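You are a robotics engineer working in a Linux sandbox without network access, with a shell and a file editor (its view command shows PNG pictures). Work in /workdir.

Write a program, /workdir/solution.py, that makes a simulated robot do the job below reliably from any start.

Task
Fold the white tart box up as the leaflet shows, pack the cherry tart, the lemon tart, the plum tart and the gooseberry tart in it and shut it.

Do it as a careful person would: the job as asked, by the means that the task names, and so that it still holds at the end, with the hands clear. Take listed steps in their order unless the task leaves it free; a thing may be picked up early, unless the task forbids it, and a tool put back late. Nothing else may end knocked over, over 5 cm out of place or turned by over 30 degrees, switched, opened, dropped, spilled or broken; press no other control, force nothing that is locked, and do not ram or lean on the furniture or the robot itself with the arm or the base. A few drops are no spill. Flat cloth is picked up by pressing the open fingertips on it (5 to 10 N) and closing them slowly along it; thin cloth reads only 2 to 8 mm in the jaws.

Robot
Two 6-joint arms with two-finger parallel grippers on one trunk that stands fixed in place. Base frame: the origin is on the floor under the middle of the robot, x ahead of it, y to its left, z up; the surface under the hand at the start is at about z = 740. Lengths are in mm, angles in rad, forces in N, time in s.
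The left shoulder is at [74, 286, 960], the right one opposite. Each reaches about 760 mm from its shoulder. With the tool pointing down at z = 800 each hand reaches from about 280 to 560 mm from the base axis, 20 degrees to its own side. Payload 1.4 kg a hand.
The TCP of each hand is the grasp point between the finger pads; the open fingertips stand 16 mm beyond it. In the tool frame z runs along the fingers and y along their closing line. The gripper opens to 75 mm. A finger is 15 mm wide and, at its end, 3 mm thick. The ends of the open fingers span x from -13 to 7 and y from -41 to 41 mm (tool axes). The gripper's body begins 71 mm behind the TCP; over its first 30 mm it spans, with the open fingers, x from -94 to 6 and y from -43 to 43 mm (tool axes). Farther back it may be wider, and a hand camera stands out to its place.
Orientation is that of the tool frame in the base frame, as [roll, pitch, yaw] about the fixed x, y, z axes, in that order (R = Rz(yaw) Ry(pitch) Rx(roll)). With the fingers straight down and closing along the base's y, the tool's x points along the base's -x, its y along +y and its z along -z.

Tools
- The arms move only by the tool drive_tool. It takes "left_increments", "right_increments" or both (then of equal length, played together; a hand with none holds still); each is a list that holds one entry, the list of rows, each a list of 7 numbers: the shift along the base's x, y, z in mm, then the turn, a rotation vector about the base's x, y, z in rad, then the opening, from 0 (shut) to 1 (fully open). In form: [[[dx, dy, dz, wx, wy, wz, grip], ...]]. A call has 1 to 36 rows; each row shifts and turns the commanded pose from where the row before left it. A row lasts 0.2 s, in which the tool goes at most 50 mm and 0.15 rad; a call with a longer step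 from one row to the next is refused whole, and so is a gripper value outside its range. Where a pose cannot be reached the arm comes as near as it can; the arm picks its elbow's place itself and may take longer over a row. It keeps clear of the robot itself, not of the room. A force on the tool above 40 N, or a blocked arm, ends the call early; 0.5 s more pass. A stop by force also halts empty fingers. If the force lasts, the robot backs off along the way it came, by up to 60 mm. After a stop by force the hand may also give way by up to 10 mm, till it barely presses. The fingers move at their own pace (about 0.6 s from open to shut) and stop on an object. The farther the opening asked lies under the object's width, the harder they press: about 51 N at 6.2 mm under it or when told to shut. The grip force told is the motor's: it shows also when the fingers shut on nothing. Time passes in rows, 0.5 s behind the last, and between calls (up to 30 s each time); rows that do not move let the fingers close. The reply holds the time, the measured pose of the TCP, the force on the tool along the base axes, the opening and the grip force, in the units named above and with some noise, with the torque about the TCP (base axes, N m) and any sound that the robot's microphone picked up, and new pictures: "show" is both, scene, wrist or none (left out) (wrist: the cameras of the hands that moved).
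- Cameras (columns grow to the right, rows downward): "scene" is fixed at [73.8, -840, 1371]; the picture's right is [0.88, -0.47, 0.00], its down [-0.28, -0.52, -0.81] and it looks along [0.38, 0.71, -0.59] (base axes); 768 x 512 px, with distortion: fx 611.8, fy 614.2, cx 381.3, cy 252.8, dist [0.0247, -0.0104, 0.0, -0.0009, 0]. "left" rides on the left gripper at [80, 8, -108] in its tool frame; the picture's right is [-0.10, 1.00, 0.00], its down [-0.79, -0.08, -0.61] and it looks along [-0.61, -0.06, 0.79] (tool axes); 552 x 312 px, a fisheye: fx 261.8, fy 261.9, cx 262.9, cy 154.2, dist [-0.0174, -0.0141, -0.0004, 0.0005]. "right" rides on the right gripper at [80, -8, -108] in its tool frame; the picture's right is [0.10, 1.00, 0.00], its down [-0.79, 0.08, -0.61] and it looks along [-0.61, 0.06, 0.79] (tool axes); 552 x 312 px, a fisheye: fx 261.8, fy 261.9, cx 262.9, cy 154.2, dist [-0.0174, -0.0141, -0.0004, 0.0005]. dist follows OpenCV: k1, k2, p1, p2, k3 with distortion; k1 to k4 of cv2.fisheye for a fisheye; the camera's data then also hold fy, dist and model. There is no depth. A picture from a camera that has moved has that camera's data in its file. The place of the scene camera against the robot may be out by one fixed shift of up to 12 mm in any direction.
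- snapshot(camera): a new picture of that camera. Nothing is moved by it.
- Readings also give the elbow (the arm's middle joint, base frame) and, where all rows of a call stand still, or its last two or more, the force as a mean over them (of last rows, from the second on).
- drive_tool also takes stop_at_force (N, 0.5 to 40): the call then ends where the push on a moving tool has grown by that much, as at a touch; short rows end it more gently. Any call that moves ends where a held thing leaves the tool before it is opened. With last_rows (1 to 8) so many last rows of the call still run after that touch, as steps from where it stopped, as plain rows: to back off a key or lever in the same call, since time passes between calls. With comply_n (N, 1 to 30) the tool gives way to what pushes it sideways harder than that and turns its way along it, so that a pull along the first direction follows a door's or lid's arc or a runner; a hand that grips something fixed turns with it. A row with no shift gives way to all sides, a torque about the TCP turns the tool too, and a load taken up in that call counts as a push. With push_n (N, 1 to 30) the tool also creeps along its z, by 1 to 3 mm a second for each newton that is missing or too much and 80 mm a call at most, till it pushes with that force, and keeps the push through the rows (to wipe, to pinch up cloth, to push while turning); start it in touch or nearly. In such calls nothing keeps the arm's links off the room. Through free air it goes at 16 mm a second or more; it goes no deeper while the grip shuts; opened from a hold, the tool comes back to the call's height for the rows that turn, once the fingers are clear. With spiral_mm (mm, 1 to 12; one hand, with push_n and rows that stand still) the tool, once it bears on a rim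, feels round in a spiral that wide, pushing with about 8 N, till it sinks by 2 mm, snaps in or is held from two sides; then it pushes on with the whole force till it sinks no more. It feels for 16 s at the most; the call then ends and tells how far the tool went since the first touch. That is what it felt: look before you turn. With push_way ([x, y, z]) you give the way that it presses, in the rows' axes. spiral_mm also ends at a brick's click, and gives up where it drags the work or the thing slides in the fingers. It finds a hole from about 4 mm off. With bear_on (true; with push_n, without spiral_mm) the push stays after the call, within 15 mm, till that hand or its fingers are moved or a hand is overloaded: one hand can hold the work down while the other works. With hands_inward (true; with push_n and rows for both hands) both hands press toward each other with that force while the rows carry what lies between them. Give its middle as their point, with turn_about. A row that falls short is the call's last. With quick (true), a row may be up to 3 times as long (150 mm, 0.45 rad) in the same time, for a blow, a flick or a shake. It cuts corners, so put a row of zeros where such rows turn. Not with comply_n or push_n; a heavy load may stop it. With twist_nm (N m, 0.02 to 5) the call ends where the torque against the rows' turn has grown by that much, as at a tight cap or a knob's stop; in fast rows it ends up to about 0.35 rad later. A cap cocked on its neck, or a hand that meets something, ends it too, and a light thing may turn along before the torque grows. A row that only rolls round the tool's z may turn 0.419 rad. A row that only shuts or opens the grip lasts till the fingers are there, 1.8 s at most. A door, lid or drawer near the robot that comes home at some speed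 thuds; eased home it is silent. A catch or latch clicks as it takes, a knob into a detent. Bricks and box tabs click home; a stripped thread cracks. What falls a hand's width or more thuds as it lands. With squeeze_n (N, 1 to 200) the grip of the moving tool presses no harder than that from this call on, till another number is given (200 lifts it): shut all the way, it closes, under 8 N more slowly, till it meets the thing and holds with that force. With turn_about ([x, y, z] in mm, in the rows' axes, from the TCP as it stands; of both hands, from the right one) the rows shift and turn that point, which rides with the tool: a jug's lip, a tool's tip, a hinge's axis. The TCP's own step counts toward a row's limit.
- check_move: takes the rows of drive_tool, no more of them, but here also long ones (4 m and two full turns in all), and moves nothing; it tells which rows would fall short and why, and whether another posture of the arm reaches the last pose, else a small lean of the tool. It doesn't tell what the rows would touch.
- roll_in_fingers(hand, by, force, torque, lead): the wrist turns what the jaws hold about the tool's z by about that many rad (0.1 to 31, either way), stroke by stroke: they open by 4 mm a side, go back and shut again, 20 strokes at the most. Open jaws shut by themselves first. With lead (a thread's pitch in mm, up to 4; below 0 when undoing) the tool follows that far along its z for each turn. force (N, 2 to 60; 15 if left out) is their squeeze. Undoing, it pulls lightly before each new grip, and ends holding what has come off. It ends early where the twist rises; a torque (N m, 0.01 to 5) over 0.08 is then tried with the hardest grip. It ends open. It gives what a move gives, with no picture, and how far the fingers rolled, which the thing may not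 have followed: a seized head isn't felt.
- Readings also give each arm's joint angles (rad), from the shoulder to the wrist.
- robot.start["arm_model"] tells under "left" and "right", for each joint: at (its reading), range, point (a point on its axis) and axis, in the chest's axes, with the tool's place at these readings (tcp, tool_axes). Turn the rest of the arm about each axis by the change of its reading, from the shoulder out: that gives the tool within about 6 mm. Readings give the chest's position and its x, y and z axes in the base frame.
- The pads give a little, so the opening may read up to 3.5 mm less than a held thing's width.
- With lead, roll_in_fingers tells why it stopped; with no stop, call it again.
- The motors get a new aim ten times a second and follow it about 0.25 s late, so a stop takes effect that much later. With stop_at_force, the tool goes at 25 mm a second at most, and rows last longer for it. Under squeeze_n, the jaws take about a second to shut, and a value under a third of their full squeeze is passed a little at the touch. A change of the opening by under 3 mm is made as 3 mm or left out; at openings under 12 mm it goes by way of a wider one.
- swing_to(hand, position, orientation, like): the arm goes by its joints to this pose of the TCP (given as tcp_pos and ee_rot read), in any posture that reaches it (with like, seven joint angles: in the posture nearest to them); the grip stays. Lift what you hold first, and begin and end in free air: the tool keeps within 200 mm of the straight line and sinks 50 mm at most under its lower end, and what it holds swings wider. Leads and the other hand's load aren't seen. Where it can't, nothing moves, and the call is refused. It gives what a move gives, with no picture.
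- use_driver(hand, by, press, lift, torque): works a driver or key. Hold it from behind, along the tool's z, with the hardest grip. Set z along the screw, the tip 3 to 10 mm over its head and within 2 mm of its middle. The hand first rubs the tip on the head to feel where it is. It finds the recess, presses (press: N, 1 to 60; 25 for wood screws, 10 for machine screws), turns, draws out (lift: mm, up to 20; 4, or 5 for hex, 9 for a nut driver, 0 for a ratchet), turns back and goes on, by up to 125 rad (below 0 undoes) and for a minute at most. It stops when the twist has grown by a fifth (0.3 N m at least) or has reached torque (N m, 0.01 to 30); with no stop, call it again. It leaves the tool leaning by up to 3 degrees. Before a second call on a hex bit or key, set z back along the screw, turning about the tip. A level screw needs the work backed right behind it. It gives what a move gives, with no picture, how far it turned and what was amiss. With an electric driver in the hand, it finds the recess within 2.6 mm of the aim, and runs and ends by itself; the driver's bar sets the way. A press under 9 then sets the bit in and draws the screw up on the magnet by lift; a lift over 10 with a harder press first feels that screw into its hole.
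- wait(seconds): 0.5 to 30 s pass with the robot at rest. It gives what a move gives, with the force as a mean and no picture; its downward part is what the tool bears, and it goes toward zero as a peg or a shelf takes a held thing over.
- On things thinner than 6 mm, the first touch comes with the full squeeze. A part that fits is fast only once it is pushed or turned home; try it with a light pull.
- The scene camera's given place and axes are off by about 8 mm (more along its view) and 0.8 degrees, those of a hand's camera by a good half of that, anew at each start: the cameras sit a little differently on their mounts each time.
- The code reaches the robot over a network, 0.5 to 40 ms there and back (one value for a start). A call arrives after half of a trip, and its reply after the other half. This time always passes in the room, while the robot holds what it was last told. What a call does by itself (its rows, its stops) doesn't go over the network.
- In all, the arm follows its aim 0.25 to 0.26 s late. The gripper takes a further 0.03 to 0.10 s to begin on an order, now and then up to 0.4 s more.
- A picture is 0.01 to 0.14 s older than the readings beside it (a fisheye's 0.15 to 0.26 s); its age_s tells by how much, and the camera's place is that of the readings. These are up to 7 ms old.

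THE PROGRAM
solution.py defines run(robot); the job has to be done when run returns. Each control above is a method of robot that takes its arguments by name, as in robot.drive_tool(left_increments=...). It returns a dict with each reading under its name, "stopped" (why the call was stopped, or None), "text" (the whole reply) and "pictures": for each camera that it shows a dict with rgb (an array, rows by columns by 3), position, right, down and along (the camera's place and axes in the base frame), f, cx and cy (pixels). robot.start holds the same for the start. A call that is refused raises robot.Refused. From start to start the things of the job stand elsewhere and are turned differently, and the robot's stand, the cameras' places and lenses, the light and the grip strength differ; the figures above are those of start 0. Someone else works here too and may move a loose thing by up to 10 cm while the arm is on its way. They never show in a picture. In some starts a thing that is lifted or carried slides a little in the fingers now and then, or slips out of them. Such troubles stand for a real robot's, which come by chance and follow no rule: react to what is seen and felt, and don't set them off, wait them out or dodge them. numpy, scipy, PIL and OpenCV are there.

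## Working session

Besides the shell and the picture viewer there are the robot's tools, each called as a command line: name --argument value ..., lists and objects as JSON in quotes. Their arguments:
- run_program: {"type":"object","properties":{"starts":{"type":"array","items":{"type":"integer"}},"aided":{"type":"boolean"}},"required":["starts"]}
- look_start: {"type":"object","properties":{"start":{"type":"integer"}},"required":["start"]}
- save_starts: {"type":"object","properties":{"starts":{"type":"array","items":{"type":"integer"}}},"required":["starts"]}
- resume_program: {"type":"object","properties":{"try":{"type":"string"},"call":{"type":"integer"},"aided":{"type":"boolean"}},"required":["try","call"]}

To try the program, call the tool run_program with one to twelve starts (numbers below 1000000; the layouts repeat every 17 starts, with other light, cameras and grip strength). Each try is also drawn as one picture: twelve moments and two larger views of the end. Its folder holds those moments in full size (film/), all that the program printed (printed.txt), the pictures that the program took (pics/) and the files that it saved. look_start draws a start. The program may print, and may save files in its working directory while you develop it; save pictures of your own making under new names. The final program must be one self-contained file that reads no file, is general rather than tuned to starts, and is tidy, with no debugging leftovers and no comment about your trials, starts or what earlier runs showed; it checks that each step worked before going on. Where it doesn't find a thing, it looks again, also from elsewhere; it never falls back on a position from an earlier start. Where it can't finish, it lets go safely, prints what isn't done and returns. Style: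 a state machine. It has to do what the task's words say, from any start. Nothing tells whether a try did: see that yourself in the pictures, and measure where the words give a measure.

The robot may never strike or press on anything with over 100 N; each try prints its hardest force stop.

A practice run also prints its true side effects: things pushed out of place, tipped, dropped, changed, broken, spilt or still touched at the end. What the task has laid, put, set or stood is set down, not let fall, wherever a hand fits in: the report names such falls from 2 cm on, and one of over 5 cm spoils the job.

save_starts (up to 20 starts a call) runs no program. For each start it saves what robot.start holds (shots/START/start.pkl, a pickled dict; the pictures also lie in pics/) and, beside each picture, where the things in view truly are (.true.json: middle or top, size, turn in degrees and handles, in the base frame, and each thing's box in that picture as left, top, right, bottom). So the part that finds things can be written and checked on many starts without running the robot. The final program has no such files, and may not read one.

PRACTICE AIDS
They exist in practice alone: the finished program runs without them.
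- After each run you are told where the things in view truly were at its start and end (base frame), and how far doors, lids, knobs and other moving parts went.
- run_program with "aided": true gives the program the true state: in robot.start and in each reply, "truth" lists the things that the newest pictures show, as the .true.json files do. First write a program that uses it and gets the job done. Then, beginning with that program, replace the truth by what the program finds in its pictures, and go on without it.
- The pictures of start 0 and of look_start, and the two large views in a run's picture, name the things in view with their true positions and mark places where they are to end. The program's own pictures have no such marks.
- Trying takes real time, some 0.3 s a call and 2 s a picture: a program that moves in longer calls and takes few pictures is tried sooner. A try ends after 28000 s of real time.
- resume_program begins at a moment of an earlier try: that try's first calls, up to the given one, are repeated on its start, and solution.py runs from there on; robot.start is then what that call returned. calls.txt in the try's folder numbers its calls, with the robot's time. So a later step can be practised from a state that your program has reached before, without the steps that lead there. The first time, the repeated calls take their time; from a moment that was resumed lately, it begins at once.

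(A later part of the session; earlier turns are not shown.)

```bash
cd /workdir/w; cat src/b_see.py
```

```text
# ---------------------------------------------------------------- the carton

CARD = 3.0


def mirrored(half):
    return half + [(-u, v) for u, v in half[::-1]]


def blank():
    """Each panel's parent, the way it points from its crease, and its outline in the flat blank.

    The carton's frame has its origin in the middle of the floor, u across it and v toward the front wall.
    """
    panels = {
        'floor': (None, (0, 0), mirrored([(81.5, -84.8), (81.5, 88.2)])),
        'front': ('floor', (0, 1), mirrored([(81, 88.2), (81, 139.2)])),
        'rim': ('front', (0, 1), mirrored([(80, 139.2), (80, 146.3)])),
        'inner': ('rim', (0, 1), mirrored([(79.5, 146.3), (77, 196.5), (61.5, 196.5), (60, 199.6),
                                           (29.5, 199.6), (28, 196.5)])),
        'back': ('floor', (0, -1), mirrored([(81, -84.8), (81, -135.8)])),
        'lid': ('back', (0, -1), mirrored([(77.5, -135.8), (77.5, -298.8)])),
        'flap': ('lid', (0, -1), mirrored([(73, -298.8), (61.3, -342.3)]))}
    for name, s in (('near', -1), ('far', 1)):
        side = name + ' side'
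        for part, parent, out, outline in (
                (' side', 'floor', (s, 0), [(81.5, 85), (133.6, 85), (133.6, -81.3), (81.5, -81.3)]),
                (' front ear', side, (0, 1), [(84, 85), (84, 145.5), (122.3, 145.5), (132, 126), (132, 85)]),
                (' back ear', side, (0, -1), [(84, -81.3), (84, -139.3), (122, -139.3), (131.7, -119), (131.7, -81.3)]),
                (' wing', 'lid', (s, 0), [(77.5, -292), (121.3, -275.3), (121.3, -189), (110, -168), (101, -156.5),
                                          (92, -147.5), (84, -143.3), (77.5, -141.5)])):
            panels[name + part] = parent, out, [(s * u, v) for u, v in outline]
    return panels


class Panel:
    def __init__(self, name, parent, out, outline):
        self.name, self.index, self.parent = name, INDEX[name], INDEX.get(parent)
        self.outline = np.c_[outline, np.zeros(len(outline))]
        self.out = vec(*out, 0)
        self.hinge = self.outline[0]
        self.axis = np.cross(self.out, Z)
        self.length = ((self.outline - self.hinge) @ self.out).max()
        self.chain = {self.index} | (PANELS[parent].chain if parent else set())

    def holds(self, spots):
        a = self.outline[:, None]
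        b = np.roll(a, -1, 0)
        u, v = spots[:, 0], spots[:, 1]
        cut = a[..., 0] + (v - a[..., 1]) * (b[..., 0] - a[..., 0]) / (b[..., 1] - a[..., 1] + 1e-12)
        return (((a[..., 1] > v) != (b[..., 1] > v)) & (u < cut)).sum(0) % 2 == 1


INDEX = {name: i for i, name in enumerate(blank())}
PANELS = {}
for _name, _spec in blank().items():
    PANELS[_name] = Panel(_name, *_spec)
FOLDS = list(PANELS.values())[1:]
MOVES = np.array([[i in p.chain for i in range(len(PANELS))] for p in PANELS.values()], float)
CUT, CREASE, SLOT = range(3)


def panel_frames(angles):
    """Turn and shift that take each panel from the flat blank to its place at these fold angles."""
    R, t = np.tile(np.eye(3), (len(PANELS), 1, 1)), np.tile(Z * CARD / 2, (len(PANELS), 1))
    for p in FOLDS:
        R[p.index] = R[p.parent] @ turn(p.axis, angles[p.index])
        t[p.index] = t[p.parent] + (R[p.parent] - R[p.index]) @ p.hinge
    return R, t


def edge_marks(step=7.0):
    """Spots along all cuts, creases and slots: panel, kind, place, direction and outward normal."""
    marks = [(0, SLOT, s * u, 82, 0, *X, *Y) for s in (-1, 1) for u in range(33, 58, 6)]
    for p in PANELS.values():
        ends = np.roll(p.outline, -1, 0)
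        sense = np.sign(np.cross(p.outline, ends)[:, 2].sum())
        for a, b in zip(p.outline, ends):
            n = round(np.linalg.norm(b - a) / step)
            for x in (a + (b - a) * (k + 0.5) / n for k in range(n)):
                if not any(c.parent == p.index and abs((x - c.hinge) @ c.out) < 0.1
                           and (x - c.outline[0]) @ (x - c.outline[-1]) < 0 for c in FOLDS):
                    creased = p.parent is not None and abs((x - p.hinge) @ p.out) < 0.1
                    marks.append((p.index, CREASE if creased else CUT, *x, *unit(b - a),
                                  *np.cross(unit(b - a), Z) * sense))
    marks = np.array(marks)
    return marks[:, 0].astype(int), marks[:, 1].astype(int), marks[:, 2:5], marks[:, 5:8], marks[:, 8:]


OWNER, KIND, SPOT, ALONG, OUTWARD = edge_marks()
PARENT = np.array([p.parent or 0 for p in PANELS.values()])[OWNER]


def first_hit(frames, eye, spots):
    """For rays from the eye through the spots: the panel met first (or -1), and how far on, the spot being at 1."""
    depth, who = np.full(len(spots), np.inf), np.full(len(spots), -1)
    for p, R, t in zip(PANELS.values(), *frames):
        e, d = (eye - t) @ R, (spots - eye) @ R
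        k = (np.sign(e[2]) * CARD / 2 - e[2]) / np.where(np.abs(d[:, 2]) < 1e-9, 1e-9, d[:, 2])
        hit = (k > 0) & (k < depth) & p.holds(e + k[:, None] * d)
        depth[hit], who[hit] = k[hit], p.index
    return who, depth


# ---------------------------------------------------------------- pictures

OUTLINE, OVERLAP, GROOVE, BEND, RAW = range(5)
EDGE_NOISE = vec(0.6, 1.2, 1.0, 1.5, 0.8)
FINGER_ENDS = np.array([vec(6, -40, 17), vec(6, 40, 17)])
Edges = namedtuple('Edges', 'mark spot look place across pixel normal worth')


class View:
    """A picture from a hand's fisheye camera; `spheres` wrap what may hide the carton, in the camera's frame."""

    def __init__(self, picture, spheres):
        self.rgb = picture['rgb']
        self.focal, self.centre = vec(picture['f'], picture['fy']), vec(picture['cx'], picture['cy'])
        self.dist = picture['dist']
        log = np.log(cv2.GaussianBlur(self.rgb.astype(np.float32), (0, 0), 0.7) + 4)
        self.tint = log[..., :2] - log[..., 1:]
        lum, warm, red = log.mean(2), self.tint.sum(2), self.tint[..., 0]
        bright = lum > np.percentile(lum, 88)
        lum = lum - np.median(lum[bright])
        warm, red = (a - np.percentile(a[bright], 30) for a in (warm, red))
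        self.light, self.blue = np.exp(lum), np.exp(lum - warm / 2)
        self.card = np.clip((0.52 - warm) / 0.25, 0, 1) * np.clip((lum + 1.35) / 0.3, 0, 1)
        rays = self.rays(np.dstack(np.meshgrid(np.arange(lum.shape[1]), np.arange(lum.shape[0]))))
        covered = lambda more: (rays @ spheres[:, :3].T > np.sqrt(
            ((spheres[:, :3] ** 2).sum(1) - (spheres[:, 3] + more) ** 2).clip(0))).any(2)
        dark = ((lum < -0.6) & covered(14) | (lum < -1.35)) & (warm < 0.3) & (red < 0.4) | covered(-3)
        dark = cv2.morphologyEx(np.uint8(dark), cv2.MORPH_OPEN, np.ones((5, 5)))
        self.hidden = np.float32(cv2.dilate(dark, np.ones((7, 7))))

    def spread(self, angle):
        k, a = self.dist, np.minimum(angle * angle, 2.6)
        return 1 + a * (k[0] + a * (k[1] + a * (k[2] + a * k[3])))

    def project(self, c):
        r = np.hypot(c[..., 0], c[..., 1]) + 1e-9
        angle = np.arctan2(r, c[..., 2])
        return c[..., :2] * (angle * self.spread(angle) / r)[..., None] * self.focal + self.centre

    def rays(self, pixels):
        m = (pixels - self.centre) / self.focal
        angle = r = np.linalg.norm(m, axis=-1, keepdims=True) + 1e-9
        for _ in range(8):
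            angle = r / self.spread(angle)
        return np.concatenate([m * np.sin(angle) / r, np.cos(angle)], -1)

    @staticmethod
    def sample(image, pixels, outside=0):
        if not pixels.size:
            return np.zeros(pixels.shape[:-1])
        grid = np.float32(pixels).reshape(-1, pixels.shape[-2], 2)
        return cv2.remap(np.float32(image), grid, None, cv2.INTER_LINEAR,
                         borderValue=outside).reshape(pixels.shape[:-1])

    def finger_end(self, guess):
        """The pixel of a dark fingertip's end, if it stands against something light."""
        x0, y0 = int(guess[0]) - 30, int(guess[1]) - 32
        patch = cv2.resize(np.float32(self.rgb[y0:y0 + 75, x0:x0 + 60, 0]), None, fx=4, fy=4,
                           interpolation=cv2.INTER_CUBIC)
        dark = np.percentile(patch[-40:], 15)
        level = dark * 1.3 + 5
        for _ in range(2):
            mask = cv2.morphologyEx(np.uint8(patch < level), cv2.MORPH_OPEN, np.ones((5, 5)))
            count, labels, stats, _ = cv2.connectedComponentsWithStats(mask)
            k = 1 + np.argmax(stats[1:, 4]) if count > 1 else 0
            top = stats[k, 1]
            if top < 24:
                return None
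            x = np.nonzero(labels[top:top + 8] == k)[1].mean()
            behind = np.median(patch[top - 20:top - 8, max(int(x) - 10, 0):int(x) + 10])
            level = (dark + behind) / 2
        end = vec(x0 + (x + 0.5) / 4 - 0.5, y0 + top / 4 - 0.5)
        return end if behind > 2 * dark and self.card[int(end[1]) - 5, int(end[0])] > 0.7 else None

    def edges(self, R, eye, angles, in_picture=True):
        """The carton's edges that a camera with axes R at `eye` (both in the carton's frame) should show."""
        frames = panel_frames(angles)
        placed = lambda v: np.einsum('nij,nj->ni', frames[0][OWNER], v)
        dot = lambda a, b: (a * b).sum(1)
        along, outward, face = placed(ALONG), placed(OUTWARD), frames[0][OWNER][:, :, 2]
        place = placed(SPOT) + frames[1][OWNER]
        ray = unit(place - eye)
        across = unit(np.cross(along, ray))
        across *= np.sign(dot(across, outward))[:, None]
        inside = dot(ray, face) < 0
        inside &= (KIND != CREASE) | (dot(ray, frames[0][PARENT][:, :, 2]) < 0)
        corner = (KIND == CREASE) * np.tan(np.radians(angles[OWNER].clip(0, 100)) / 2)
        lip = np.where(inside, CARD / 2, -CARD / 2)[:, None] * (Z - corner[:, None] * OUTWARD)
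        place = place + placed(lip)
        far = np.linalg.norm(place - eye, axis=1)
        depth = first_hit(frames, eye, place - 0.6 * outward)[1]
        seen = (1 - depth) * far < 3 + CARD / np.maximum(np.abs(dot(ray, face)), 0.15)
        step = across * far[:, None] / self.focal[0]
        behind, depth = first_hit(frames, eye, place + 2 * step)
        free = (behind < 0) & (first_hit(frames, eye, place + 5 * step)[0] < 0)
        flat = (np.abs(angles[OWNER]) < 17) | (KIND == SLOT)
        raw = (KIND == CUT) & (-dot(ray, outward) * CARD * self.focal[0] / far > 1.2)
        over_table = place[:, 2] < -260 * ray[:, 2]
        look = np.select([free & over_table, free, raw, KIND == CUT, flat], [OUTLINE, OVERLAP, RAW, OVERLAP, GROOVE], BEND)
        seen &= free | (look != OVERLAP) | ((depth - 1) * far > 6) & (behind >= 0)
        seen &= (look != RAW) | ((depth - 1) * far > 5)
        seen &= np.abs(dot(ray, along)) < 0.95
        pixel = self.project((place - eye) @ R)
        tangent = self.project((place + along - eye) @ R) - pixel
        worth = np.minimum(np.linalg.norm(tangent, axis=1), 1) * np.where(np.abs(dot(ray, face)) < 0.12, 0.3, 1)
        normal = unit(tangent)[:, ::-1] * (-1, 1)
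        normal *= np.sign(dot(self.project((place + across - eye) @ R) - pixel, normal))[:, None]
        if in_picture:
            seen &= self.sample(self.hidden, pixel, 1) < 0.5
        return Edges(*(a[seen] for a in (np.arange(len(seen)), SPOT + lip, look, place, across, pixel, normal, worth)))

    def evidence(self, edges, reach):
        """Up to four offsets across each edge at which the picture shows such an edge, and how clearly."""
        line = edges.pixel[:, None] + np.arange(-reach - 4, reach + 5)[:, None] * edges.normal[:, None]
        aside = (edges.normal[:, ::-1] * (2, -2))[:, None]

        def profile(image, outside=0):
            values = sum(self.sample(image, line + j * aside, outside) for j in (-1, 0, 1)) / 3
            return lambda j: values[:, 4 + j:values.shape[1] - 4 + j]
        light, blue, card, hidden = profile(self.light), profile(self.blue), profile(self.card), profile(self.hidden, 1)
        level = np.maximum(light(-2), light(2)) + 1e-3
        drop = (light(-1) - light(1)) / level
        outline = ((blue(-1) - blue(1)) / (blue(-2) + 1e-3)).clip(0) * (card(-3) - card(3)).clip(0, 1) / 0.15
        overlap = np.maximum(np.abs(drop) * np.maximum(card(-3), card(3)) / 0.06, outline)
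        groove = (np.minimum(light(-4), light(4)) - light(0)).clip(0) / level * np.minimum(card(-4), card(4)) / 0.05
        raw = drop.clip(0) * card(-3) / 0.15
        sign = np.choose(edges.look[:, None], [outline, overlap, groove, np.maximum(overlap, groove), raw])
        sign *= hidden(0) < 0.1
        a, b, c = sign[:, :-2], sign[:, 1:-1], sign[:, 2:]
        peaks = np.where((b > a) & (b >= c), b, 0)
        best = np.argsort(-peaks, 1)[:, :4]
        a, b, c, peaks = (np.take_along_axis(x, best, 1) for x in (a, b, c, peaks))
        offset = best + 1 - reach + 0.5 * (a - c) / np.minimum(a - 2 * b + c, -1e-6)
        return offset.clip(-reach, reach), np.tanh(peaks) ** 2

    def fit(self, R0, eye0, angles0, spread, unsure=()):
        """Fits the camera's turn and shift and the fold angles, whose prior covariance is `spread`.

        Gives the change, the information that the picture holds, the edges and how well each was matched.
        """
        y, prior = np.zeros(len(spread)), np.linalg.inv(spread)
        for reach in (40, 20, 10, 6, 4):
            R, eye, angles = rot(y[:3]) @ R0, eye0 + y[3:6], angles0 + y[6:]
            edges = self.edges(R, eye, angles)
            if len(edges.mark) < 10:
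                return 0 * y, 0 * prior, edges, np.zeros(len(edges.mark))
            offset, clarity = self.evidence(edges, reach)
            clarity[MOVES[OWNER[edges.mark]][:, list(unsure)].any(1)] = 0
            slope = np.stack([((self.project((edges.place + d - eye) @ R) - edges.pixel) * edges.normal).sum(1)
                              for d in np.eye(3) / 10], 1) * 10
            J = np.c_[-np.cross(edges.place - eye, slope), -slope, MOVES[OWNER[edges.mark]]]
            J[:, 6] = 0
            for p, Rp, tp in zip(FOLDS, *(f[1:] for f in panel_frames(angles))):
                swing = np.cross(Rp @ p.axis, edges.place - Rp @ p.hinge - tp)
                J[:, 6 + p.index] *= np.radians((swing * slope).sum(1))
            step, doubt = np.zeros(len(y)), np.sqrt(np.einsum('ni,ij,nj->n', J, spread, J))
            for width in reach * vec(0.6, 0.45, 0.35, 0.25, 0.2):
                sigma = np.hypot(EDGE_NOISE[edges.look], np.minimum(width, doubt))
                miss = offset - (J @ step)[:, None]
                odds = clarity * np.exp(-0.5 * (miss / sigma[:, None]) ** 2)
                weight = odds.sum(1) / (odds.sum(1) + 0.08) / sigma ** 2 / 3
                miss = (odds * miss).sum(1) / (odds.sum(1) + 1e-9)
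                info = J.T @ (J * weight[:, None])
                step = step + np.linalg.solve(info + prior, J.T @ (weight * miss) - prior @ (y + step))
            y = y + step
        return y, info, edges, (clarity * (np.abs(offset - (J @ step)[:, None]) < 2)).max(1)


# ---------------------------------------------------------------- keeping track

ARM_DOUBT = np.r_[[0.04] * 6, [0.002] * 3, [0.004] * 3, [0.01] * 3, [4.5] * 3]
BOX, ANGLES = 36, 42
CLEAR_FIT, GOOD_FIT, FAIR_FIT = 0.6, 0.5, 0.33


class Tracker:
    """A Kalman filter over the arms' errors, the carton's pose and its fold angles.

    An arm's errors are its joints' offsets, their play, and the turn and shift of its camera on the mount.
    What a step left open waits for the next picture: `ranges` of single folds, and `guesses` at several together.
    """

    def __init__(self, arms, start):
        self.arms = arms
        self.origin, self.R = vec(420, 50, TABLE), np.eye(3)
        self.angles = np.zeros(len(PANELS))
        self.P = np.diag(np.r_[ARM_DOUBT, ARM_DOUBT, [1e-4] * 3, [0.3] * 3, [0.3] * len(PANELS)] ** 2)
        self.ranges, self.guesses = {}, []
        self.last_q = {h: arms[h].q for h in HANDS}
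        self.fingers_seen = dict.fromkeys(HANDS, 0)
        self.mount = {}
        for h in HANDS:
            arm, p = arms[h], start['pictures'][h]
            axes = Rotation.from_matrix(np.array([p['right'], p['down'], p['along']]).T).as_matrix()
            self.mount[h] = arm.axes.T @ axes, arm.axes.T @ (p['position'] - arm.tcp)

    def __getitem__(self, name):
        return self.angles[INDEX[name]]

    @property
    def yaw(self):
        return np.degrees(np.arctan2(self.R[1, 0], self.R[0, 0]))

    def at(self, *spot):
        return self.origin + self.R @ np.hstack(spot)

    def placed(self, name, spot, folds=()):
        """Where a spot of the flat blank lies, and how its panel is turned, with some folds set to other angles."""
        angles = self.angles.copy()
        for fold, angle in dict(folds).items():
            angles[INDEX[fold]] = angle
        R, t = (f[INDEX[name]] for f in panel_frames(angles))
        return self.at(R @ spot + t), self.R @ R

    def outlines(self):
        return [self.origin + (p.outline @ R.T + t) @ self.R.T
                for p, R, t in zip(PANELS.values(), *panel_frames(self.angles))]

    def marks(self):
        R, t = panel_frames(self.angles)
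        return self.origin + (np.einsum('nij,nj->ni', R[OWNER], SPOT) + t[OWNER]) @ self.R.T

    def moved(self, shift, twist):
        """The carton as it would lie after a shift and a twist."""
        twin = copy.copy(self)
        twin.origin, twin.R = self.origin + shift, turn(Z, twist) @ self.R
        return twin

    def gap(self, spheres, skipped):
        """The least distance from a hand's hull to the panels that stand up."""
        least = np.inf
        local = (spheres - self.origin) @ self.R
        for p, R, t in zip(PANELS.values(), *panel_frames(self.angles)):
            if p.name not in skipped and (p.outline @ R[2] + t[2]).max() > 10:
                c = (local - t) @ R
                away = np.linalg.norm(c - c.clip(p.outline.min(0), p.outline.max(0)), axis=-1)
                least = min(least, (away - HULL_RADIUS + 10 * (HULL[:, 5] != 0)).min())
        return least

    def expect(self, name, angle, doubt, between=None):
        i = ANGLES + INDEX[name]
        self.angles[INDEX[name]] = angle
        self.P[i] = self.P[:, i] = 0
        self.P[i, i] = doubt ** 2
        if between:
            self.ranges[name] = between

    def loosen(self, shift=0.0, yaw=0.0, folds=0.0):
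        self.P[BOX:, BOX:] += np.diag(np.r_[0, 0, np.radians(yaw), shift, shift, 0, [folds] * len(PANELS)] ** 2)

    def camera_in_tool(self, hand):
        (axes, eye), errors = self.mount[hand], self.arms[hand].errors
        return rot(errors[12:15]) @ axes, eye + errors[15:]

    def camera(self, hand):
        """The camera's axes and place in the base frame."""
        arm = self.arms[hand]
        tcp, R = arm.forward(arm.true_joints())[:2]
        axes, eye = self.camera_in_tool(hand)
        return R @ axes, tcp + R @ eye

    def local(self, hand):
        axes, eye = self.camera(hand)
        return self.R.T @ axes, self.R.T @ (eye - self.origin)

    def screens(self, hand, tarts):
        """The spheres that wrap both arms and some tarts, as this hand's camera has them before it."""
        axes, eye = self.camera(hand)
        spheres = [np.c_[a.hull(a.true_joints(), a.opening), HULL_RADIUS] for a in self.arms.values()]
        spheres += [np.r_[a.forward(a.true_joints())[0] - 8 * Z, 33] for a in self.arms.values() if a.holding]
        spheres = np.vstack(spheres + [np.r_[foot + 8 * Z, 32] for foot in tarts])
        spheres[:, :3] = (spheres[:, :3] - eye) @ axes
        return spheres[np.linalg.norm(spheres[:, :3], axis=1) > spheres[:, 3] + 45]

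    def correct(self, change):
        for k, h in enumerate(HANDS):
            self.arms[h].errors += change[18 * k:18 * k + 18]
        self.R = rot(change[BOX:BOX + 3]) @ self.R
        self.origin = self.origin + change[BOX + 3:ANGLES]
        self.angles = self.angles + change[ANGLES:]

    def forget_play(self, hand):
        """The play in the joints is drawn anew, the more so the farther the arm has gone."""
        arm, k = self.arms[hand], 18 * HANDS.index(hand)
        play = slice(k + 6, k + 12)
        keep = 0.97 * np.exp(-np.linalg.norm(arm.q - self.last_q[hand]) / 0.8)
        self.last_q[hand] = arm.q
        arm.errors[6:12] *= keep
        self.P[play] *= keep
        self.P[:, play] *= keep
        self.P[play, play] += (1 - keep ** 2) * np.diag(ARM_DOUBT[6:12] ** 2)

    def see_fingers(self, hand, view):
        """Ties the camera to the fingertips, where both show clearly."""
        if self.fingers_seen[hand] >= 3 or self.arms[hand].opening < OPEN - 1:
            return
        axes, eye = self.camera_in_tool(hand)
        show = lambda d: view.project((FINGER_ENDS - eye - d[3:]) @ rot(d[:3]) @ axes).ravel()
        expected = show(np.zeros(6))
        ends = [view.finger_end(p) for p in expected.reshape(2, 2)]
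        if any(e is None for e in ends):
            return
        H, k = np.zeros((4, len(self.P))), 18 * HANDS.index(hand)
        H[:, k + 12:k + 18] = np.array([show(d) - expected for d in np.eye(6) / 1000]).T * 1000
        miss, S = np.ravel(ends) - expected, H @ self.P @ H.T + np.eye(4) * 0.7 ** 2
        if miss @ np.linalg.solve(S, miss) < 16:
            gain = self.P @ H.T @ np.linalg.inv(S)
            self.correct(gain @ miss)
            self.P -= gain @ S @ gain.T
            self.fingers_seen[hand] += 1

    def sensitivity(self, hand):
        """How the camera's pose in the carton's frame, and the fold angles, follow from the state."""
        arm, k = self.arms[hand], 18 * HANDS.index(hand)
        _, R, points, axes = arm.forward(arm.true_joints())
        eye = self.camera(hand)[1]
        H = np.zeros((6 + len(PANELS), len(self.P)))
        H[:6, k:k + 6] = H[:6, k + 6:k + 12] = np.r_[axes.T, np.cross(axes, eye - points).T]
        H[:3, k + 12:k + 15] = H[3:6, k + 15:k + 18] = R
        H[:6, BOX:ANGLES] = -np.eye(6)
        H[3:6, BOX:BOX + 3] = -np.cross(np.eye(3), eye - self.origin).T
        H[:3], H[3:6] = self.R.T @ H[:3], self.R.T @ H[3:6]
        H[6:, ANGLES:] = np.eye(len(PANELS))
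        return H

    def scan(self, hand, view):
        """Tries each doubtful fold through its range of angles, and keeps the one that the picture bears out."""
        H = self.sensitivity(hand)
        R, eye = self.local(hand)
        y = view.fit(R, eye, self.angles, H @ self.P @ H.T, unsure=[INDEX[name] for name in self.ranges])[0]
        R, eye = rot(y[:3]) @ R, eye + y[3:6]
        for name, (low, high) in self.ranges.items():
            i, angles, scores = INDEX[name], self.angles + y[6:], {}
            for angles[i] in np.arange(low, high + 1, 3.0):
                edges = view.edges(R, eye, angles)
                offset, clarity = view.evidence(edges, 6)
                match = (clarity * np.exp(-0.5 * (offset / 2.5) ** 2)).max(1)
                scores[angles[i]] = np.where(edges.look == OUTLINE, match - 0.5, (match - 0.3) / 2).sum()
            self.expect(name, max(scores, key=scores.get), 3)

    def trial(self, hand, view, guess):
        """Fits the carton to a picture.

        Gives the share of its edges that match, a merit that also counts how many do, and the new state and covariance.
        """
        for name, (angle, doubt) in guess.items():
            self.expect(name, angle, doubt)
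        if self.ranges:
            self.scan(hand, view)
        H = self.sensitivity(hand)
        S = H @ self.P @ H.T
        y, info, edges, matched = view.fit(*self.local(hand), self.angles, S)
        faint = (edges.look != OUTLINE) | (view.sample(view.card, edges.pixel + 4 * edges.normal) > 0.5)
        worth = edges.worth * np.select([KIND[edges.mark] == SLOT, edges.look == GROOVE, faint], [1.5, 0.15, 0.5], 1)
        ways = [worth * (np.abs(ALONG[edges.mark, k]) > 0.6) for k in (0, 1)]
        gain = self.P @ H.T @ np.linalg.inv(S)
        P = self.P - gain @ (S - np.linalg.inv(np.linalg.inv(S) + info)) @ gain.T
        share = min((w @ matched + 1.2) / (w.sum() + 3) for w in ways)
        return share, share + worth @ (matched - 0.45) / 150, self.angles.copy(), gain @ y, (P + P.T) / 2

    def see_carton(self, hand, view, least=GOOD_FIT):
        """Takes in the best fit of the carton to a picture, if it is good enough."""
        before, trials = (self.angles, self.P), []
        for guess in self.guesses or [{}]:
            self.angles, self.P = (a.copy() for a in before)
            trials.append(self.trial(hand, view, guess))
        share, _, self.angles, change, self.P = max(trials, key=lambda trial: trial[1])
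        if share < least:
            self.angles, self.P = before
            return False
        self.correct(change)
        self.ranges, self.guesses = {}, []
        return True

    def search(self, views, reach, twist, step=10.0):
        """Moves the carton to where, within this reach and twist, its outline best parts light from dark."""
        shifts = np.arange(-reach, reach + 1, step)
        shifts = np.array([vec(u, v, 0) for u in shifts for v in shifts])
        twists = np.arange(-twist, twist + 1, 4.0)
        score = np.zeros((len(twists), len(shifts)))
        for hand, view in views.items():
            R, eye = self.local(hand)
            edges = view.edges(R, eye, self.angles, in_picture=False)
            pick = np.flatnonzero(edges.look == OUTLINE)[::3]
            spots = np.r_[edges.place[pick] - 12 * edges.across[pick], edges.place[pick] + 12 * edges.across[pick]]
            lightness = cv2.blur((2 * view.card - 1) * (1 - view.hidden), (5, 5))
            for row, angle in zip(score, twists):
                seen = view.sample(lightness, view.project(((spots @ turn(Z, angle).T - eye) @ R)[None]
                                                           + (shifts @ R)[:, None]))
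                row += np.minimum(seen[:, :len(pick)], -seen[:, len(pick):]).sum(1)
        i, j = np.unravel_index(np.argmax(score), score.shape)
        self.origin, self.R = self.at(shifts[j]), self.R @ turn(Z, twists[i])
        self.loosen(shift=10, yaw=3)
```

```bash
cd /workdir/w; cat src/b_table.py; cat harness.py; cat devrun.py
```

```text
# ---------------------------------------------------------------- the table and the tarts

# Tints are the logarithms of red over green and of green over blue. These are taken from the table's wood.
PASTRY = vec(0.01, 0.2)
FILLINGS = {'cherry': vec(1.2, -0.3), 'lemon': vec(-0.15, 1.0), 'plum': vec(0.45, -0.75), 'gooseberry': vec(-0.43, 0.72)}
TART_RADIUS, TART_HEIGHT, FILLING_HEIGHT = 26.5, 20.0, 17.5
CELL = 6.0


def grid(xs, ys, z):
    return np.dstack([*np.meshgrid(xs, ys, indexing='ij'), np.full((len(xs), len(ys)), z)])


def ring(step, inner, outer, toward=(0, 0)):
    """Weights for the mean over a ring, or over that half of it which lies toward a side."""
    side = np.arange(-round(outer / step) - 1, round(outer / step) + 2) * step
    r = np.hypot(side, side[:, None])
    weight = np.clip((np.minimum(r - inner, outer - r)) / step + 0.5, 0, 1) * (grid(side, side, 0)[..., :2] @ toward >= 0)
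    return np.float32(weight / weight.sum())


class Table:
    """What the cameras have shown of the table: bare wood, white things beside the carton, and the tarts' feet."""

    def __init__(self, box):
        self.box = box
        self.cells = grid(np.arange(170, 830, CELL), np.arange(-660, 661, CELL), TABLE)
        self.bare, self.white = np.zeros((2, *self.cells.shape[:2]), bool)
        self.jumps, self.pairs = np.zeros((2, len(self.cells) - 2))
        self.edge = self.cells[0, 0, 0]
        self.wood = {}
        self.tarts, self.packed = {}, {}
        self.upturned = set()

    def in_slots(self):
        return {name: self.box.at(spot) for name, spot in self.packed.items()}

    def feet(self):
        """The feet of all tarts whose place is known, loose or packed."""
        return {**self.tarts, **self.in_slots()}

    def tint(self, hand, view):
        if hand not in self.wood:
            self.wood[hand] = np.median(view.tint[(view.card < 0.05) & (view.hidden == 0)], 0)
        return view.tint - self.wood[hand]

    def pixels(self, hand, view, spots):
        axes, eye = self.box.camera(hand)
        return view.project((spots - eye) @ axes)

    def chart(self, hand, view):
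        pixels, tint = self.pixels(hand, view, self.cells), self.tint(hand, view)
        clear = view.sample(view.hidden, pixels, 1) < 0.1
        red, yellow = (view.sample(cv2.blur(tint[..., k], (3, 3)), pixels) for k in (0, 1))
        carton = np.zeros(clear.shape, np.uint8)
        for outline in self.box.outlines():
            cv2.fillConvexPoly(carton, np.int32((outline - self.cells[0, 0])[:, 1::-1] / CELL + 0.5), 1)
        clear &= cv2.dilate(carton, np.ones((7, 7))) == 0
        wood = clear & (np.abs(red - 0.8 * yellow) < 0.2) & (red + yellow > -0.4)
        self.bare |= wood
        self.white |= cv2.morphologyEx(np.uint8(clear & (view.sample(view.card, pixels) > 0.7)),
                                       cv2.MORPH_OPEN, np.ones((3, 3))) > 0
        self.trace_edge(wood[2:] & clear[:-2], np.hypot(red[2:] - red[:-2], yellow[2:] - yellow[:-2]) > 0.1)

    def trace_edge(self, pairs, jumps):
        """The table's near edge is the line across it along which the tint jumps from that of wood to another."""
        self.pairs += pairs.sum(1)
        self.jumps += (pairs & jumps).sum(1)
        x = self.cells[1:-1, 0, 0]
        share = self.jumps / (self.pairs + 60) * (x < 360)
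        self.edge = x[share.argmax() if share.max() > 0.45 else 0]

    def from_leaflet(self, spots):
        """How far spots are from the leaflet, which leans back from its foot."""
        foot = self.white & ~self.bare & (self.cells[..., 0] > 450) & (np.abs(self.cells[..., 1]) < 450)
        away = cv2.distanceTransform(np.uint8(~foot), cv2.DIST_L2, 5) * CELL
        below = (spots - self.cells[0, 0]) @ np.array([[0, 1], [1, 0], [0, -0.4]]) / CELL
        return View.sample(away, below.reshape(1, -1, 2), 500).reshape(spots.shape[:-1])

    def free_spots(self, margin):
        bare = cv2.morphologyEx(np.uint8(self.bare), cv2.MORPH_CLOSE, np.ones((11, 11))) & ~self.white
        bare[self.cells[..., 0] <= self.edge] = 0
        return self.cells[cv2.distanceTransform(np.pad(bare, 1), cv2.DIST_L2, 5)[1:-1, 1:-1] * CELL > margin]

    def match(self, hand, view, name, around, reach):
        """The foot of the best likeness of a tart within reach of a place and at its height, and how good it is."""
        step = 1.5 if reach < 200 else 2.5
        side = np.arange(-reach - 30, reach + 31, step)
        upright = name in FILLINGS and name not in self.upturned
        top = (FILLING_HEIGHT if upright else TART_HEIGHT) * Z
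        spots = grid(around[0] + side, around[1] + side, around[2]) + top
        pixels = self.pixels(hand, view, spots)
        mean = lambda image, *shape: cv2.filter2D(view.sample(image, pixels), -1, ring(step, *shape),
                                                  borderType=cv2.BORDER_CONSTANT)
        if upright:
            filling, pastry = self.colours(hand, view, name)
            score = ((mean(filling, 11, 20) - mean(filling, 20.5, 29) - 0.3 * mean(filling, -9, 4))
                     * (2 * mean(pastry, 21.5, 25)).clip(0, 1))
        else:
            grey = np.clip(-self.tint(hand, view).sum(2) / self.wood[hand].sum() / 0.3 - 1, 0, 1)
            foil, ray = grey * np.clip((view.light - 0.3) / 0.15, 0, 1), around - self.box.camera(hand)[1]
            outline = max(21.5, 28 + TART_HEIGHT * np.hypot(*ray[:2]) / ray[2])
            score = (mean(foil, -9, 20) - mean(foil, outline, outline + 5.5, ray[:2]) - 1.5 * mean(grey, 36, 46)
                     - 2 * (1 - mean(1 - view.hidden, 20, 32, ray[:2])))
        best = np.unravel_index(np.argmax(score), score.shape)
        return spots[best] - top, score[best]

    def colours(self, hand, view, name):
        """How much each pixel looks like a tart's filling, and whether it could be pastry."""
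        tint, colour = self.tint(hand, view) - PASTRY, FILLINGS[name] - PASTRY
        along, aside = (tint @ (c / (colour @ colour)) for c in (colour, colour[::-1] * (1, -1)))
        nearest = tint @ unit(colour) >= np.max([tint @ unit(c - PASTRY) for c in FILLINGS.values()], 0)
        return (nearest * np.clip((along - 1.2 * np.abs(aside) - 0.15) / 0.45, 0, 1),
                (np.abs(tint[..., 0]) < 0.25) & (tint[..., 1] > -0.3))
import sys,os,pickle,time,copy,glob,traceback
sys.path.insert(0,'/workdir/w'); exec(open('/workdir/w/build.py').read())
import sol
from sol import *
np.set_printoptions(suppress=True,precision=1,linewidth=220)
SH={'right side':'near side','left side':'far side','right front ear':'near front ear','left front ear':'far front ear','right back ear':'near back ear','left back ear':'far back ear','front wall':'front','wall top':'rim','inner wall':'inner','back wall':'back','lid':'lid','right lid wing':'near wing','left lid wing':'far wing','lid flap':'flap'}
AB={n:''.join(w[0] for w in n.split()).upper() if ' ' in n else n[:2] for n in PANELS}
LOG=[None]
def log(*a,**k):
    if LOG[0]: print(*a,**k,file=LOG[0],flush=True)
    else: print(*a,**k)
class Tap:
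    mute=()
    def __init__(s,robot,n=0):
        s.robot=robot; s.start=robot.start; s.Refused=robot.Refused; s.n=n; s.T={}; s.fresh=set(); s.fake=type(robot).__name__=='Fake'; s.t=0
        s.f=open('tap.pkl','wb'); s.note('start',{},robot.start)
        if not s.fake: LOG[0]=open('log.txt','w')
    def note(s,name,k,r):
        if r.get('truth'): s.fresh=set()
        for t in r.get('truth') or []:
            n=t['name'].replace('white tart box','').strip() or 'box'; n=SH.get(n,n); s.T[n]=t; s.fresh.add(n)
        pickle.dump((s.n,name,k,{a:b for a,b in r.items() if a!='pictures'}),s.f); s.f.flush(); s.r=r; s.t=r.get('t',s.t)
        ex=[l for l in r.get('text','').split('\n') if l and not l.startswith(('t:','left_','right_','chest','left joints','right joints','pictures','stops so far','stopped in'))]
        if name=='drive_tool' and (ex or r.get('stopped')): log('    #%d >>'%s.n,r.get('stopped') or '',' | '.join(ex)[:200])
    def __getattr__(s,name):
        f=getattr(s.robot,name)
        def call(**k):
            s.n+=1; r=f(**k); s.note(name,k,r); return r
        return call
    def true(s,box=None,tol=0):
        b=s.T.get('box'); o=''
        if b:
            y=(b['yaw'])%360-180; c=np.array(b['centre'][:2])-turn(Z,y)[:2,1]*1.8
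            o='(%.0f %.0f y%d%s)'%(*c,y,' tilt%d'%b['tilt'] if b['tilt'] else '')
        if box is not None: o+=' d(%+.0f %+.0f %+.1f)'%(*(box.origin[:2]-c),box.yaw-y) if b else ' est(%.0f %.0f %.1f)'%(*box.origin[:2],box.yaw)
        last=s.__dict__.setdefault('shown',{})
        for n in list(PANELS)[1:]:
            t=s.T[n]['now'] if n in s.fresh else None; e=box[n] if box is not None else t or 0
            if abs(e-last.get(n,(0,0))[0])>3 or t is not None and (abs(t-last.get(n,(0,0))[1])>3 or abs(t-e)>5) or tol<0 and abs(e)>2:
                o+=' %s=%s'%(AB[n],'?' if t is None else '%.0f'%t)+('/%.0f'%e if box is not None else '')+('!' if t is not None and abs(t-e)>7 else ''); last[n]=e,e if t is None else t
        return o
    def peek(s,box=None,tag=''):
        s.snapshot(camera='scene'); log('    #%d %s'%(s.n,tag),s.true(box))
def save(job,tap):
    if tap.fake: return
    job.robot=None; pickle.dump(job,open('ck_%d.pkl'%tap.n,'wb')); job.robot=tap
def ck(run,n): return pickle.load(open(glob.glob('/workdir/runs/%s*/ck_%d.pkl'%(run,n))[0],'rb'))
def load(run,n,robot):
    job=ck(run,n); job.robot=Tap(robot,n); job.box.tap=None; job.__dict__.setdefault('dropped',{}); job.table.__dict__.setdefault('upturned',set())
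    if job.robot.fake: robot.adopt(job)
    TAP[0]=job.robot; return job
def fresh(robot):
    TAP[0]=Tap(robot); return Job(TAP[0])
TAP=[None]
def calls(run):
    f=open(glob.glob('/workdir/runs/%s*/tap.pkl'%run)[0] if not os.path.exists('/workdir/runs/%s/tap.pkl'%run) else '/workdir/runs/%s/tap.pkl'%run,'rb')
    while True:
        try: yield pickle.load(f)
        except EOFError: return
def wrap(cls,name):
    def deco(f):
        old=getattr(cls,name); setattr(cls,name,lambda s,*a,**k:f(old,s,*a,**k))
    return deco
@wrap(Rig,'view')
def _(old,j,hand):
    v=old(j,hand); t=j.robot
    if not t.fake: pickle.dump((t.n,hand,j.box,t.r['pictures'][hand],dict(t.T),set(t.fresh)),open('look_%d.pkl'%t.n,'wb'))
    return v
SHARES=[]
@wrap(Tracker,'trial')
def _(old,b,*a):
    r=old(b,*a); SHARES.append(r[:2]); return r
@wrap(Tracker,'see_carton')
def _(old,b,hand,view,*a):
    SHARES.clear(); r=old(b,hand,view,*a)
    if TAP[0]: log('    #%d %s %s%s'%(TAP[0].n,hand[0],'q' if r else 'FAIL','/'.join('%.2f'%x[0] for x in (SHARES if len(SHARES)<8 else [max(SHARES,key=lambda x:x[1]),SHARES[0],SHARES[1]]))),TAP[0].true(b))
    return r
@wrap(Worker,'accept')
def _(old,j,options,enough):
    seen=[]
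    def spy():
        for g in options: g=list(g); seen.extend(g); yield g
    try: r=old(j,spy(),enough)
    except Upset: log('    NO PLAN'); raise
    fmt=lambda p:'%s%s'%(getattr(p,'name',''),tuple(round(x) if isinstance(x,float) else x for x in p.variant))
    log('    room %.0f'%max(x[0] for x in seen),*[fmt(p).replace("'","").replace(', ',',') for p in (r if isinstance(r,tuple) else [r])]); return r
def tarts(j):
    T=j.robot.T; o=''
    for n,f in j.table.feet().items():
        t=T.get(n+' tart'); o+=' %s%s'%(n[0].upper() if n in j.table.packed else n[0]+'~'*(n in j.table.upturned),'(%.0f %.0f)'%tuple(f[:2]))
        if t and n+' tart' in j.robot.fresh:
            o+='d(%+.0f %+.0f)'%tuple(f[:2]-t['centre'][:2])+(' tilt%d'%t['tilt'] if t['tilt'] else '')
            if j.in_carton(f) and 'box' in T: o+='in(%.0f %.0f z%.0f)'%tuple((vec(*t['centre'])-T['box']['centre'])@turn(Z,T['box']['yaw']-180)+(0,1.8,0))
    return o
for nm in ('find_tarts','spot_tart','count_packed'):
    @wrap(Worker,nm)
    def _(old,j,*a,nm=nm,**k):
        try: return old(j,*a,**k)
        finally: log('    #%d %s'%(j.robot.n,nm),tarts(j))
@wrap(Folder,'grip_point')
def _(old,j,hand,view):
    r=old(j,hand,view); log('    grip',r,'w%.1f'%j.arms[hand].opening); return r
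@wrap(Worker,'carry')
def _(old,j,hand,goal):
    f=j.follow; seen=[]
    j.follow=lambda p,**k:(seen.append(p),f(p,**k))[1]
    try: r=old(j,hand,goal)
    finally: del j.follow
    log('    carry',*(['(%.0f %.0f %.0f)'%tuple((w.at-j.box.origin)@j.box.R) for w in seen[0][hand][1:-1]] if seen else ['NO ROUTE'])); return r
STOP=[99]
@wrap(Job,'advance')
def _(old,j):
    if j.stage>=STOP[0]: raise Trouble('dev stop')
    save(j,j.robot); log('#%d t%.0f %s'%(j.robot.n,j.robot.t,j.next_state()[0]))
    if j.stage==1 and not j.tries['raise a side']: log('    goal',j.goal,'edge',j.table.edge,'in way',j.in_the_way(j.goal))
    old(j)
@wrap(Worker,'withdraw')
def _(old,j):
    e=sys.exc_info()
    if e[0]: log('    UPSET in',' < '.join(f.name for f in traceback.extract_tb(e[2])[::-1][:4]))
    old(j)
def finish(j):
    t=j.robot; save(j,t)
    if not t.fake:
        j.park('right'); j.go({'left':j.lookout('left',*j.box.at(0,70,0)[:2],-30,5)}); t.snapshot(camera='left'); log('END #%d t%.0f'%(t.n,t.t),t.true(j.box,-1)); j.park('left')
def start_no(): return int(os.getcwd().split('start')[-1])
def angles(t,cams=('left',),tag=''):
    for c in cams: t.snapshot(camera=c)
    log('    #%d %s'%(t.n,tag),' '.join('%s=%.0f'%(AB[n],t.T[n]['now']) for n in ('front','rim','inner','near side','far side','near front ear','far front ear') if n in t.fresh))
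import sys; sys.path.insert(0,'/workdir/w')
from harness import *
def run(robot):
    j=fresh(robot); j.work(); finish(j)
```

```bash
cd /workdir/w; export OMP_NUM_THREADS=1 OPENBLAS_NUM_THREADS=1; cat x28.py; grep -n "raise the far side" -A6 /workdir/runs/103_start112/log.txt | cut -c1-170 | head -130
```

```text
from harness import *
run,h,n0,n1=sys.argv[1].replace('s','_start'),sys.argv[2],int(sys.argv[3]),int(sys.argv[4])
a=Arm(h,pickle.load(open('/workdir/shots/0/start.pkl','rb'))); cmd=None
for n,name,k,r in calls(run):
    if 't' not in r: continue
    a.read(r)
    if cmd is None: cmd=a.tcp,a.axes
    if h+'_increments' in k:
        for row in np.array(k[h+'_increments'][0]): cmd=cmd[0]+row[:3],rot(row[3:6])@cmd[1]
        if n0<=n<=n1:
            q,sp=a.inverse(*cmd); print(n,len(k[h+'_increments'][0]),'cmd',np.degrees(q),'spare %.0f'%sp,'err',np.degrees(a.q-q),'F',vec(*r[h+'_force']),(r['stopped'] or '')[11:50],'OOR'*('out of reach' in r['text']))
    if r.get('stopped'): cmd=a.tcp,a.axes
28:#120 t239 raise the far side
29-    room 18 far side(left,60,180,5,38)
30-    #124 l q0.74 (411 -3 y-1) d(-21 +5 +0.9)
31-    #130 >> stopped in row 13 (left hand): the arm was blocked (hand on something outside); the commanded pose is now the measured one 
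32:#135 t260 raise the far side
33-    #137 l q0.71 (411 -3 y-1) d(-16 -1 +0.7)
34-    #141 >> stopped in row 1 (left hand): the arm was blocked (hand on something outside); the commanded pose is now the measured one 
35:#144 t278 raise the far side
36-    #146 l q0.71 (410 -3 y-1) d(-19 -0 +0.8) FS=0/-4
37-    #152 >> stopped in row 13 (left hand): the arm was blocked (hand on something outside); the commanded pose is now the measured one 
38:#157 t291 raise the far side
39-    #159 l q0.70 (409 -2 y-1) d(-15 -2 +1.0) FS=-0/3
40-    #163 >> stopped in row 1 (left hand): the arm was blocked (hand on something outside); the commanded pose is now the measured one 
41:#166 t309 raise the far side
42-    #168 l q0.72 (409 -2 y-1) d(-15 -2 +1.1) FS=0/-1
43-    #174 >> stopped in row 7 (left hand): the arm was blocked (hand on something outside); the commanded pose is now the measured one 
44:#179 t321 raise the far side
45-    #181 l q0.70 (410 -2 y-1) d(-18 -1 +1.0)
46-    #187 >> stopped in row 6 (left hand): the arm was blocked (hand on something outside); the commanded pose is now the measured one 
47:#192 t333 raise the far side
48-    #194 l q0.70 (410 -2 y-1) d(-16 -2 +0.6) FS=-0/3
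49-    #198 >> stopped in row 1 (left hand): the arm was blocked (hand on something outside); the commanded pose is now the measured one 
50:#201 t351 raise the far side
51-    #203 l q0.74 (409 -2 y-1) d(-12 -3 +0.8)
52:#203 t352 raise the far side
53-    room 18 far side(right,-60,0,5,38)
54-    #210 r q0.64 (409 -2 y-1) d(-9 +2 +1.4)
55:#210 t370 raise the far side
56-    room 16 far side(left,60,0,5,38)
57-    #217 l q0.74 (409 -2 y-1) d(-11 +5 +1.9)
58-    #224 >> stopped in row 15 (left hand): the arm was blocked (hand on something outside); the commanded pose is now the measured one 
59:#229 t408 raise the far side
60-    room 21 far side(left,60,180,5,38)
61-    #233 l q0.66 (406 -4 y-1) d(-10 +6 +2.1) FS=0/19!
62:#241 t432 raise the far side
63-    #243 l q0.74 (406 -4 y-1) d(-13 +6 +2.6) FS=7/9
64:#251 t448 raise the far side
65-    #253 l q0.67 (404 -4 y0) d(-16 +7 +2.0) FS=25/27
66:#261 t464 raise the far side
67-    #263 l q0.71 (403 -4 y0) d(-15 +6 +1.9) FS=40/40
68:#272 t508 raise the far side
69-    #274 l q0.68 (402 -5 y0) d(-19 +9 +1.8) FS=76/75
70:#283 t550 raise the far side
71-    #285 l q0.70 (400 -5 y0) d(-16 +7 +2.3) FS=81/79
72-#285 t550 raise the near side
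73-    room 35 near side(left,60,180,20,38)
74-    #289 l q0.81 (400 -5 y0) d(-17 +8 +2.3)
75-#298 t597 raise the near side
76-    #300 l q0.83 (401 -5 y0) d(-17 +9 +2.3)
```

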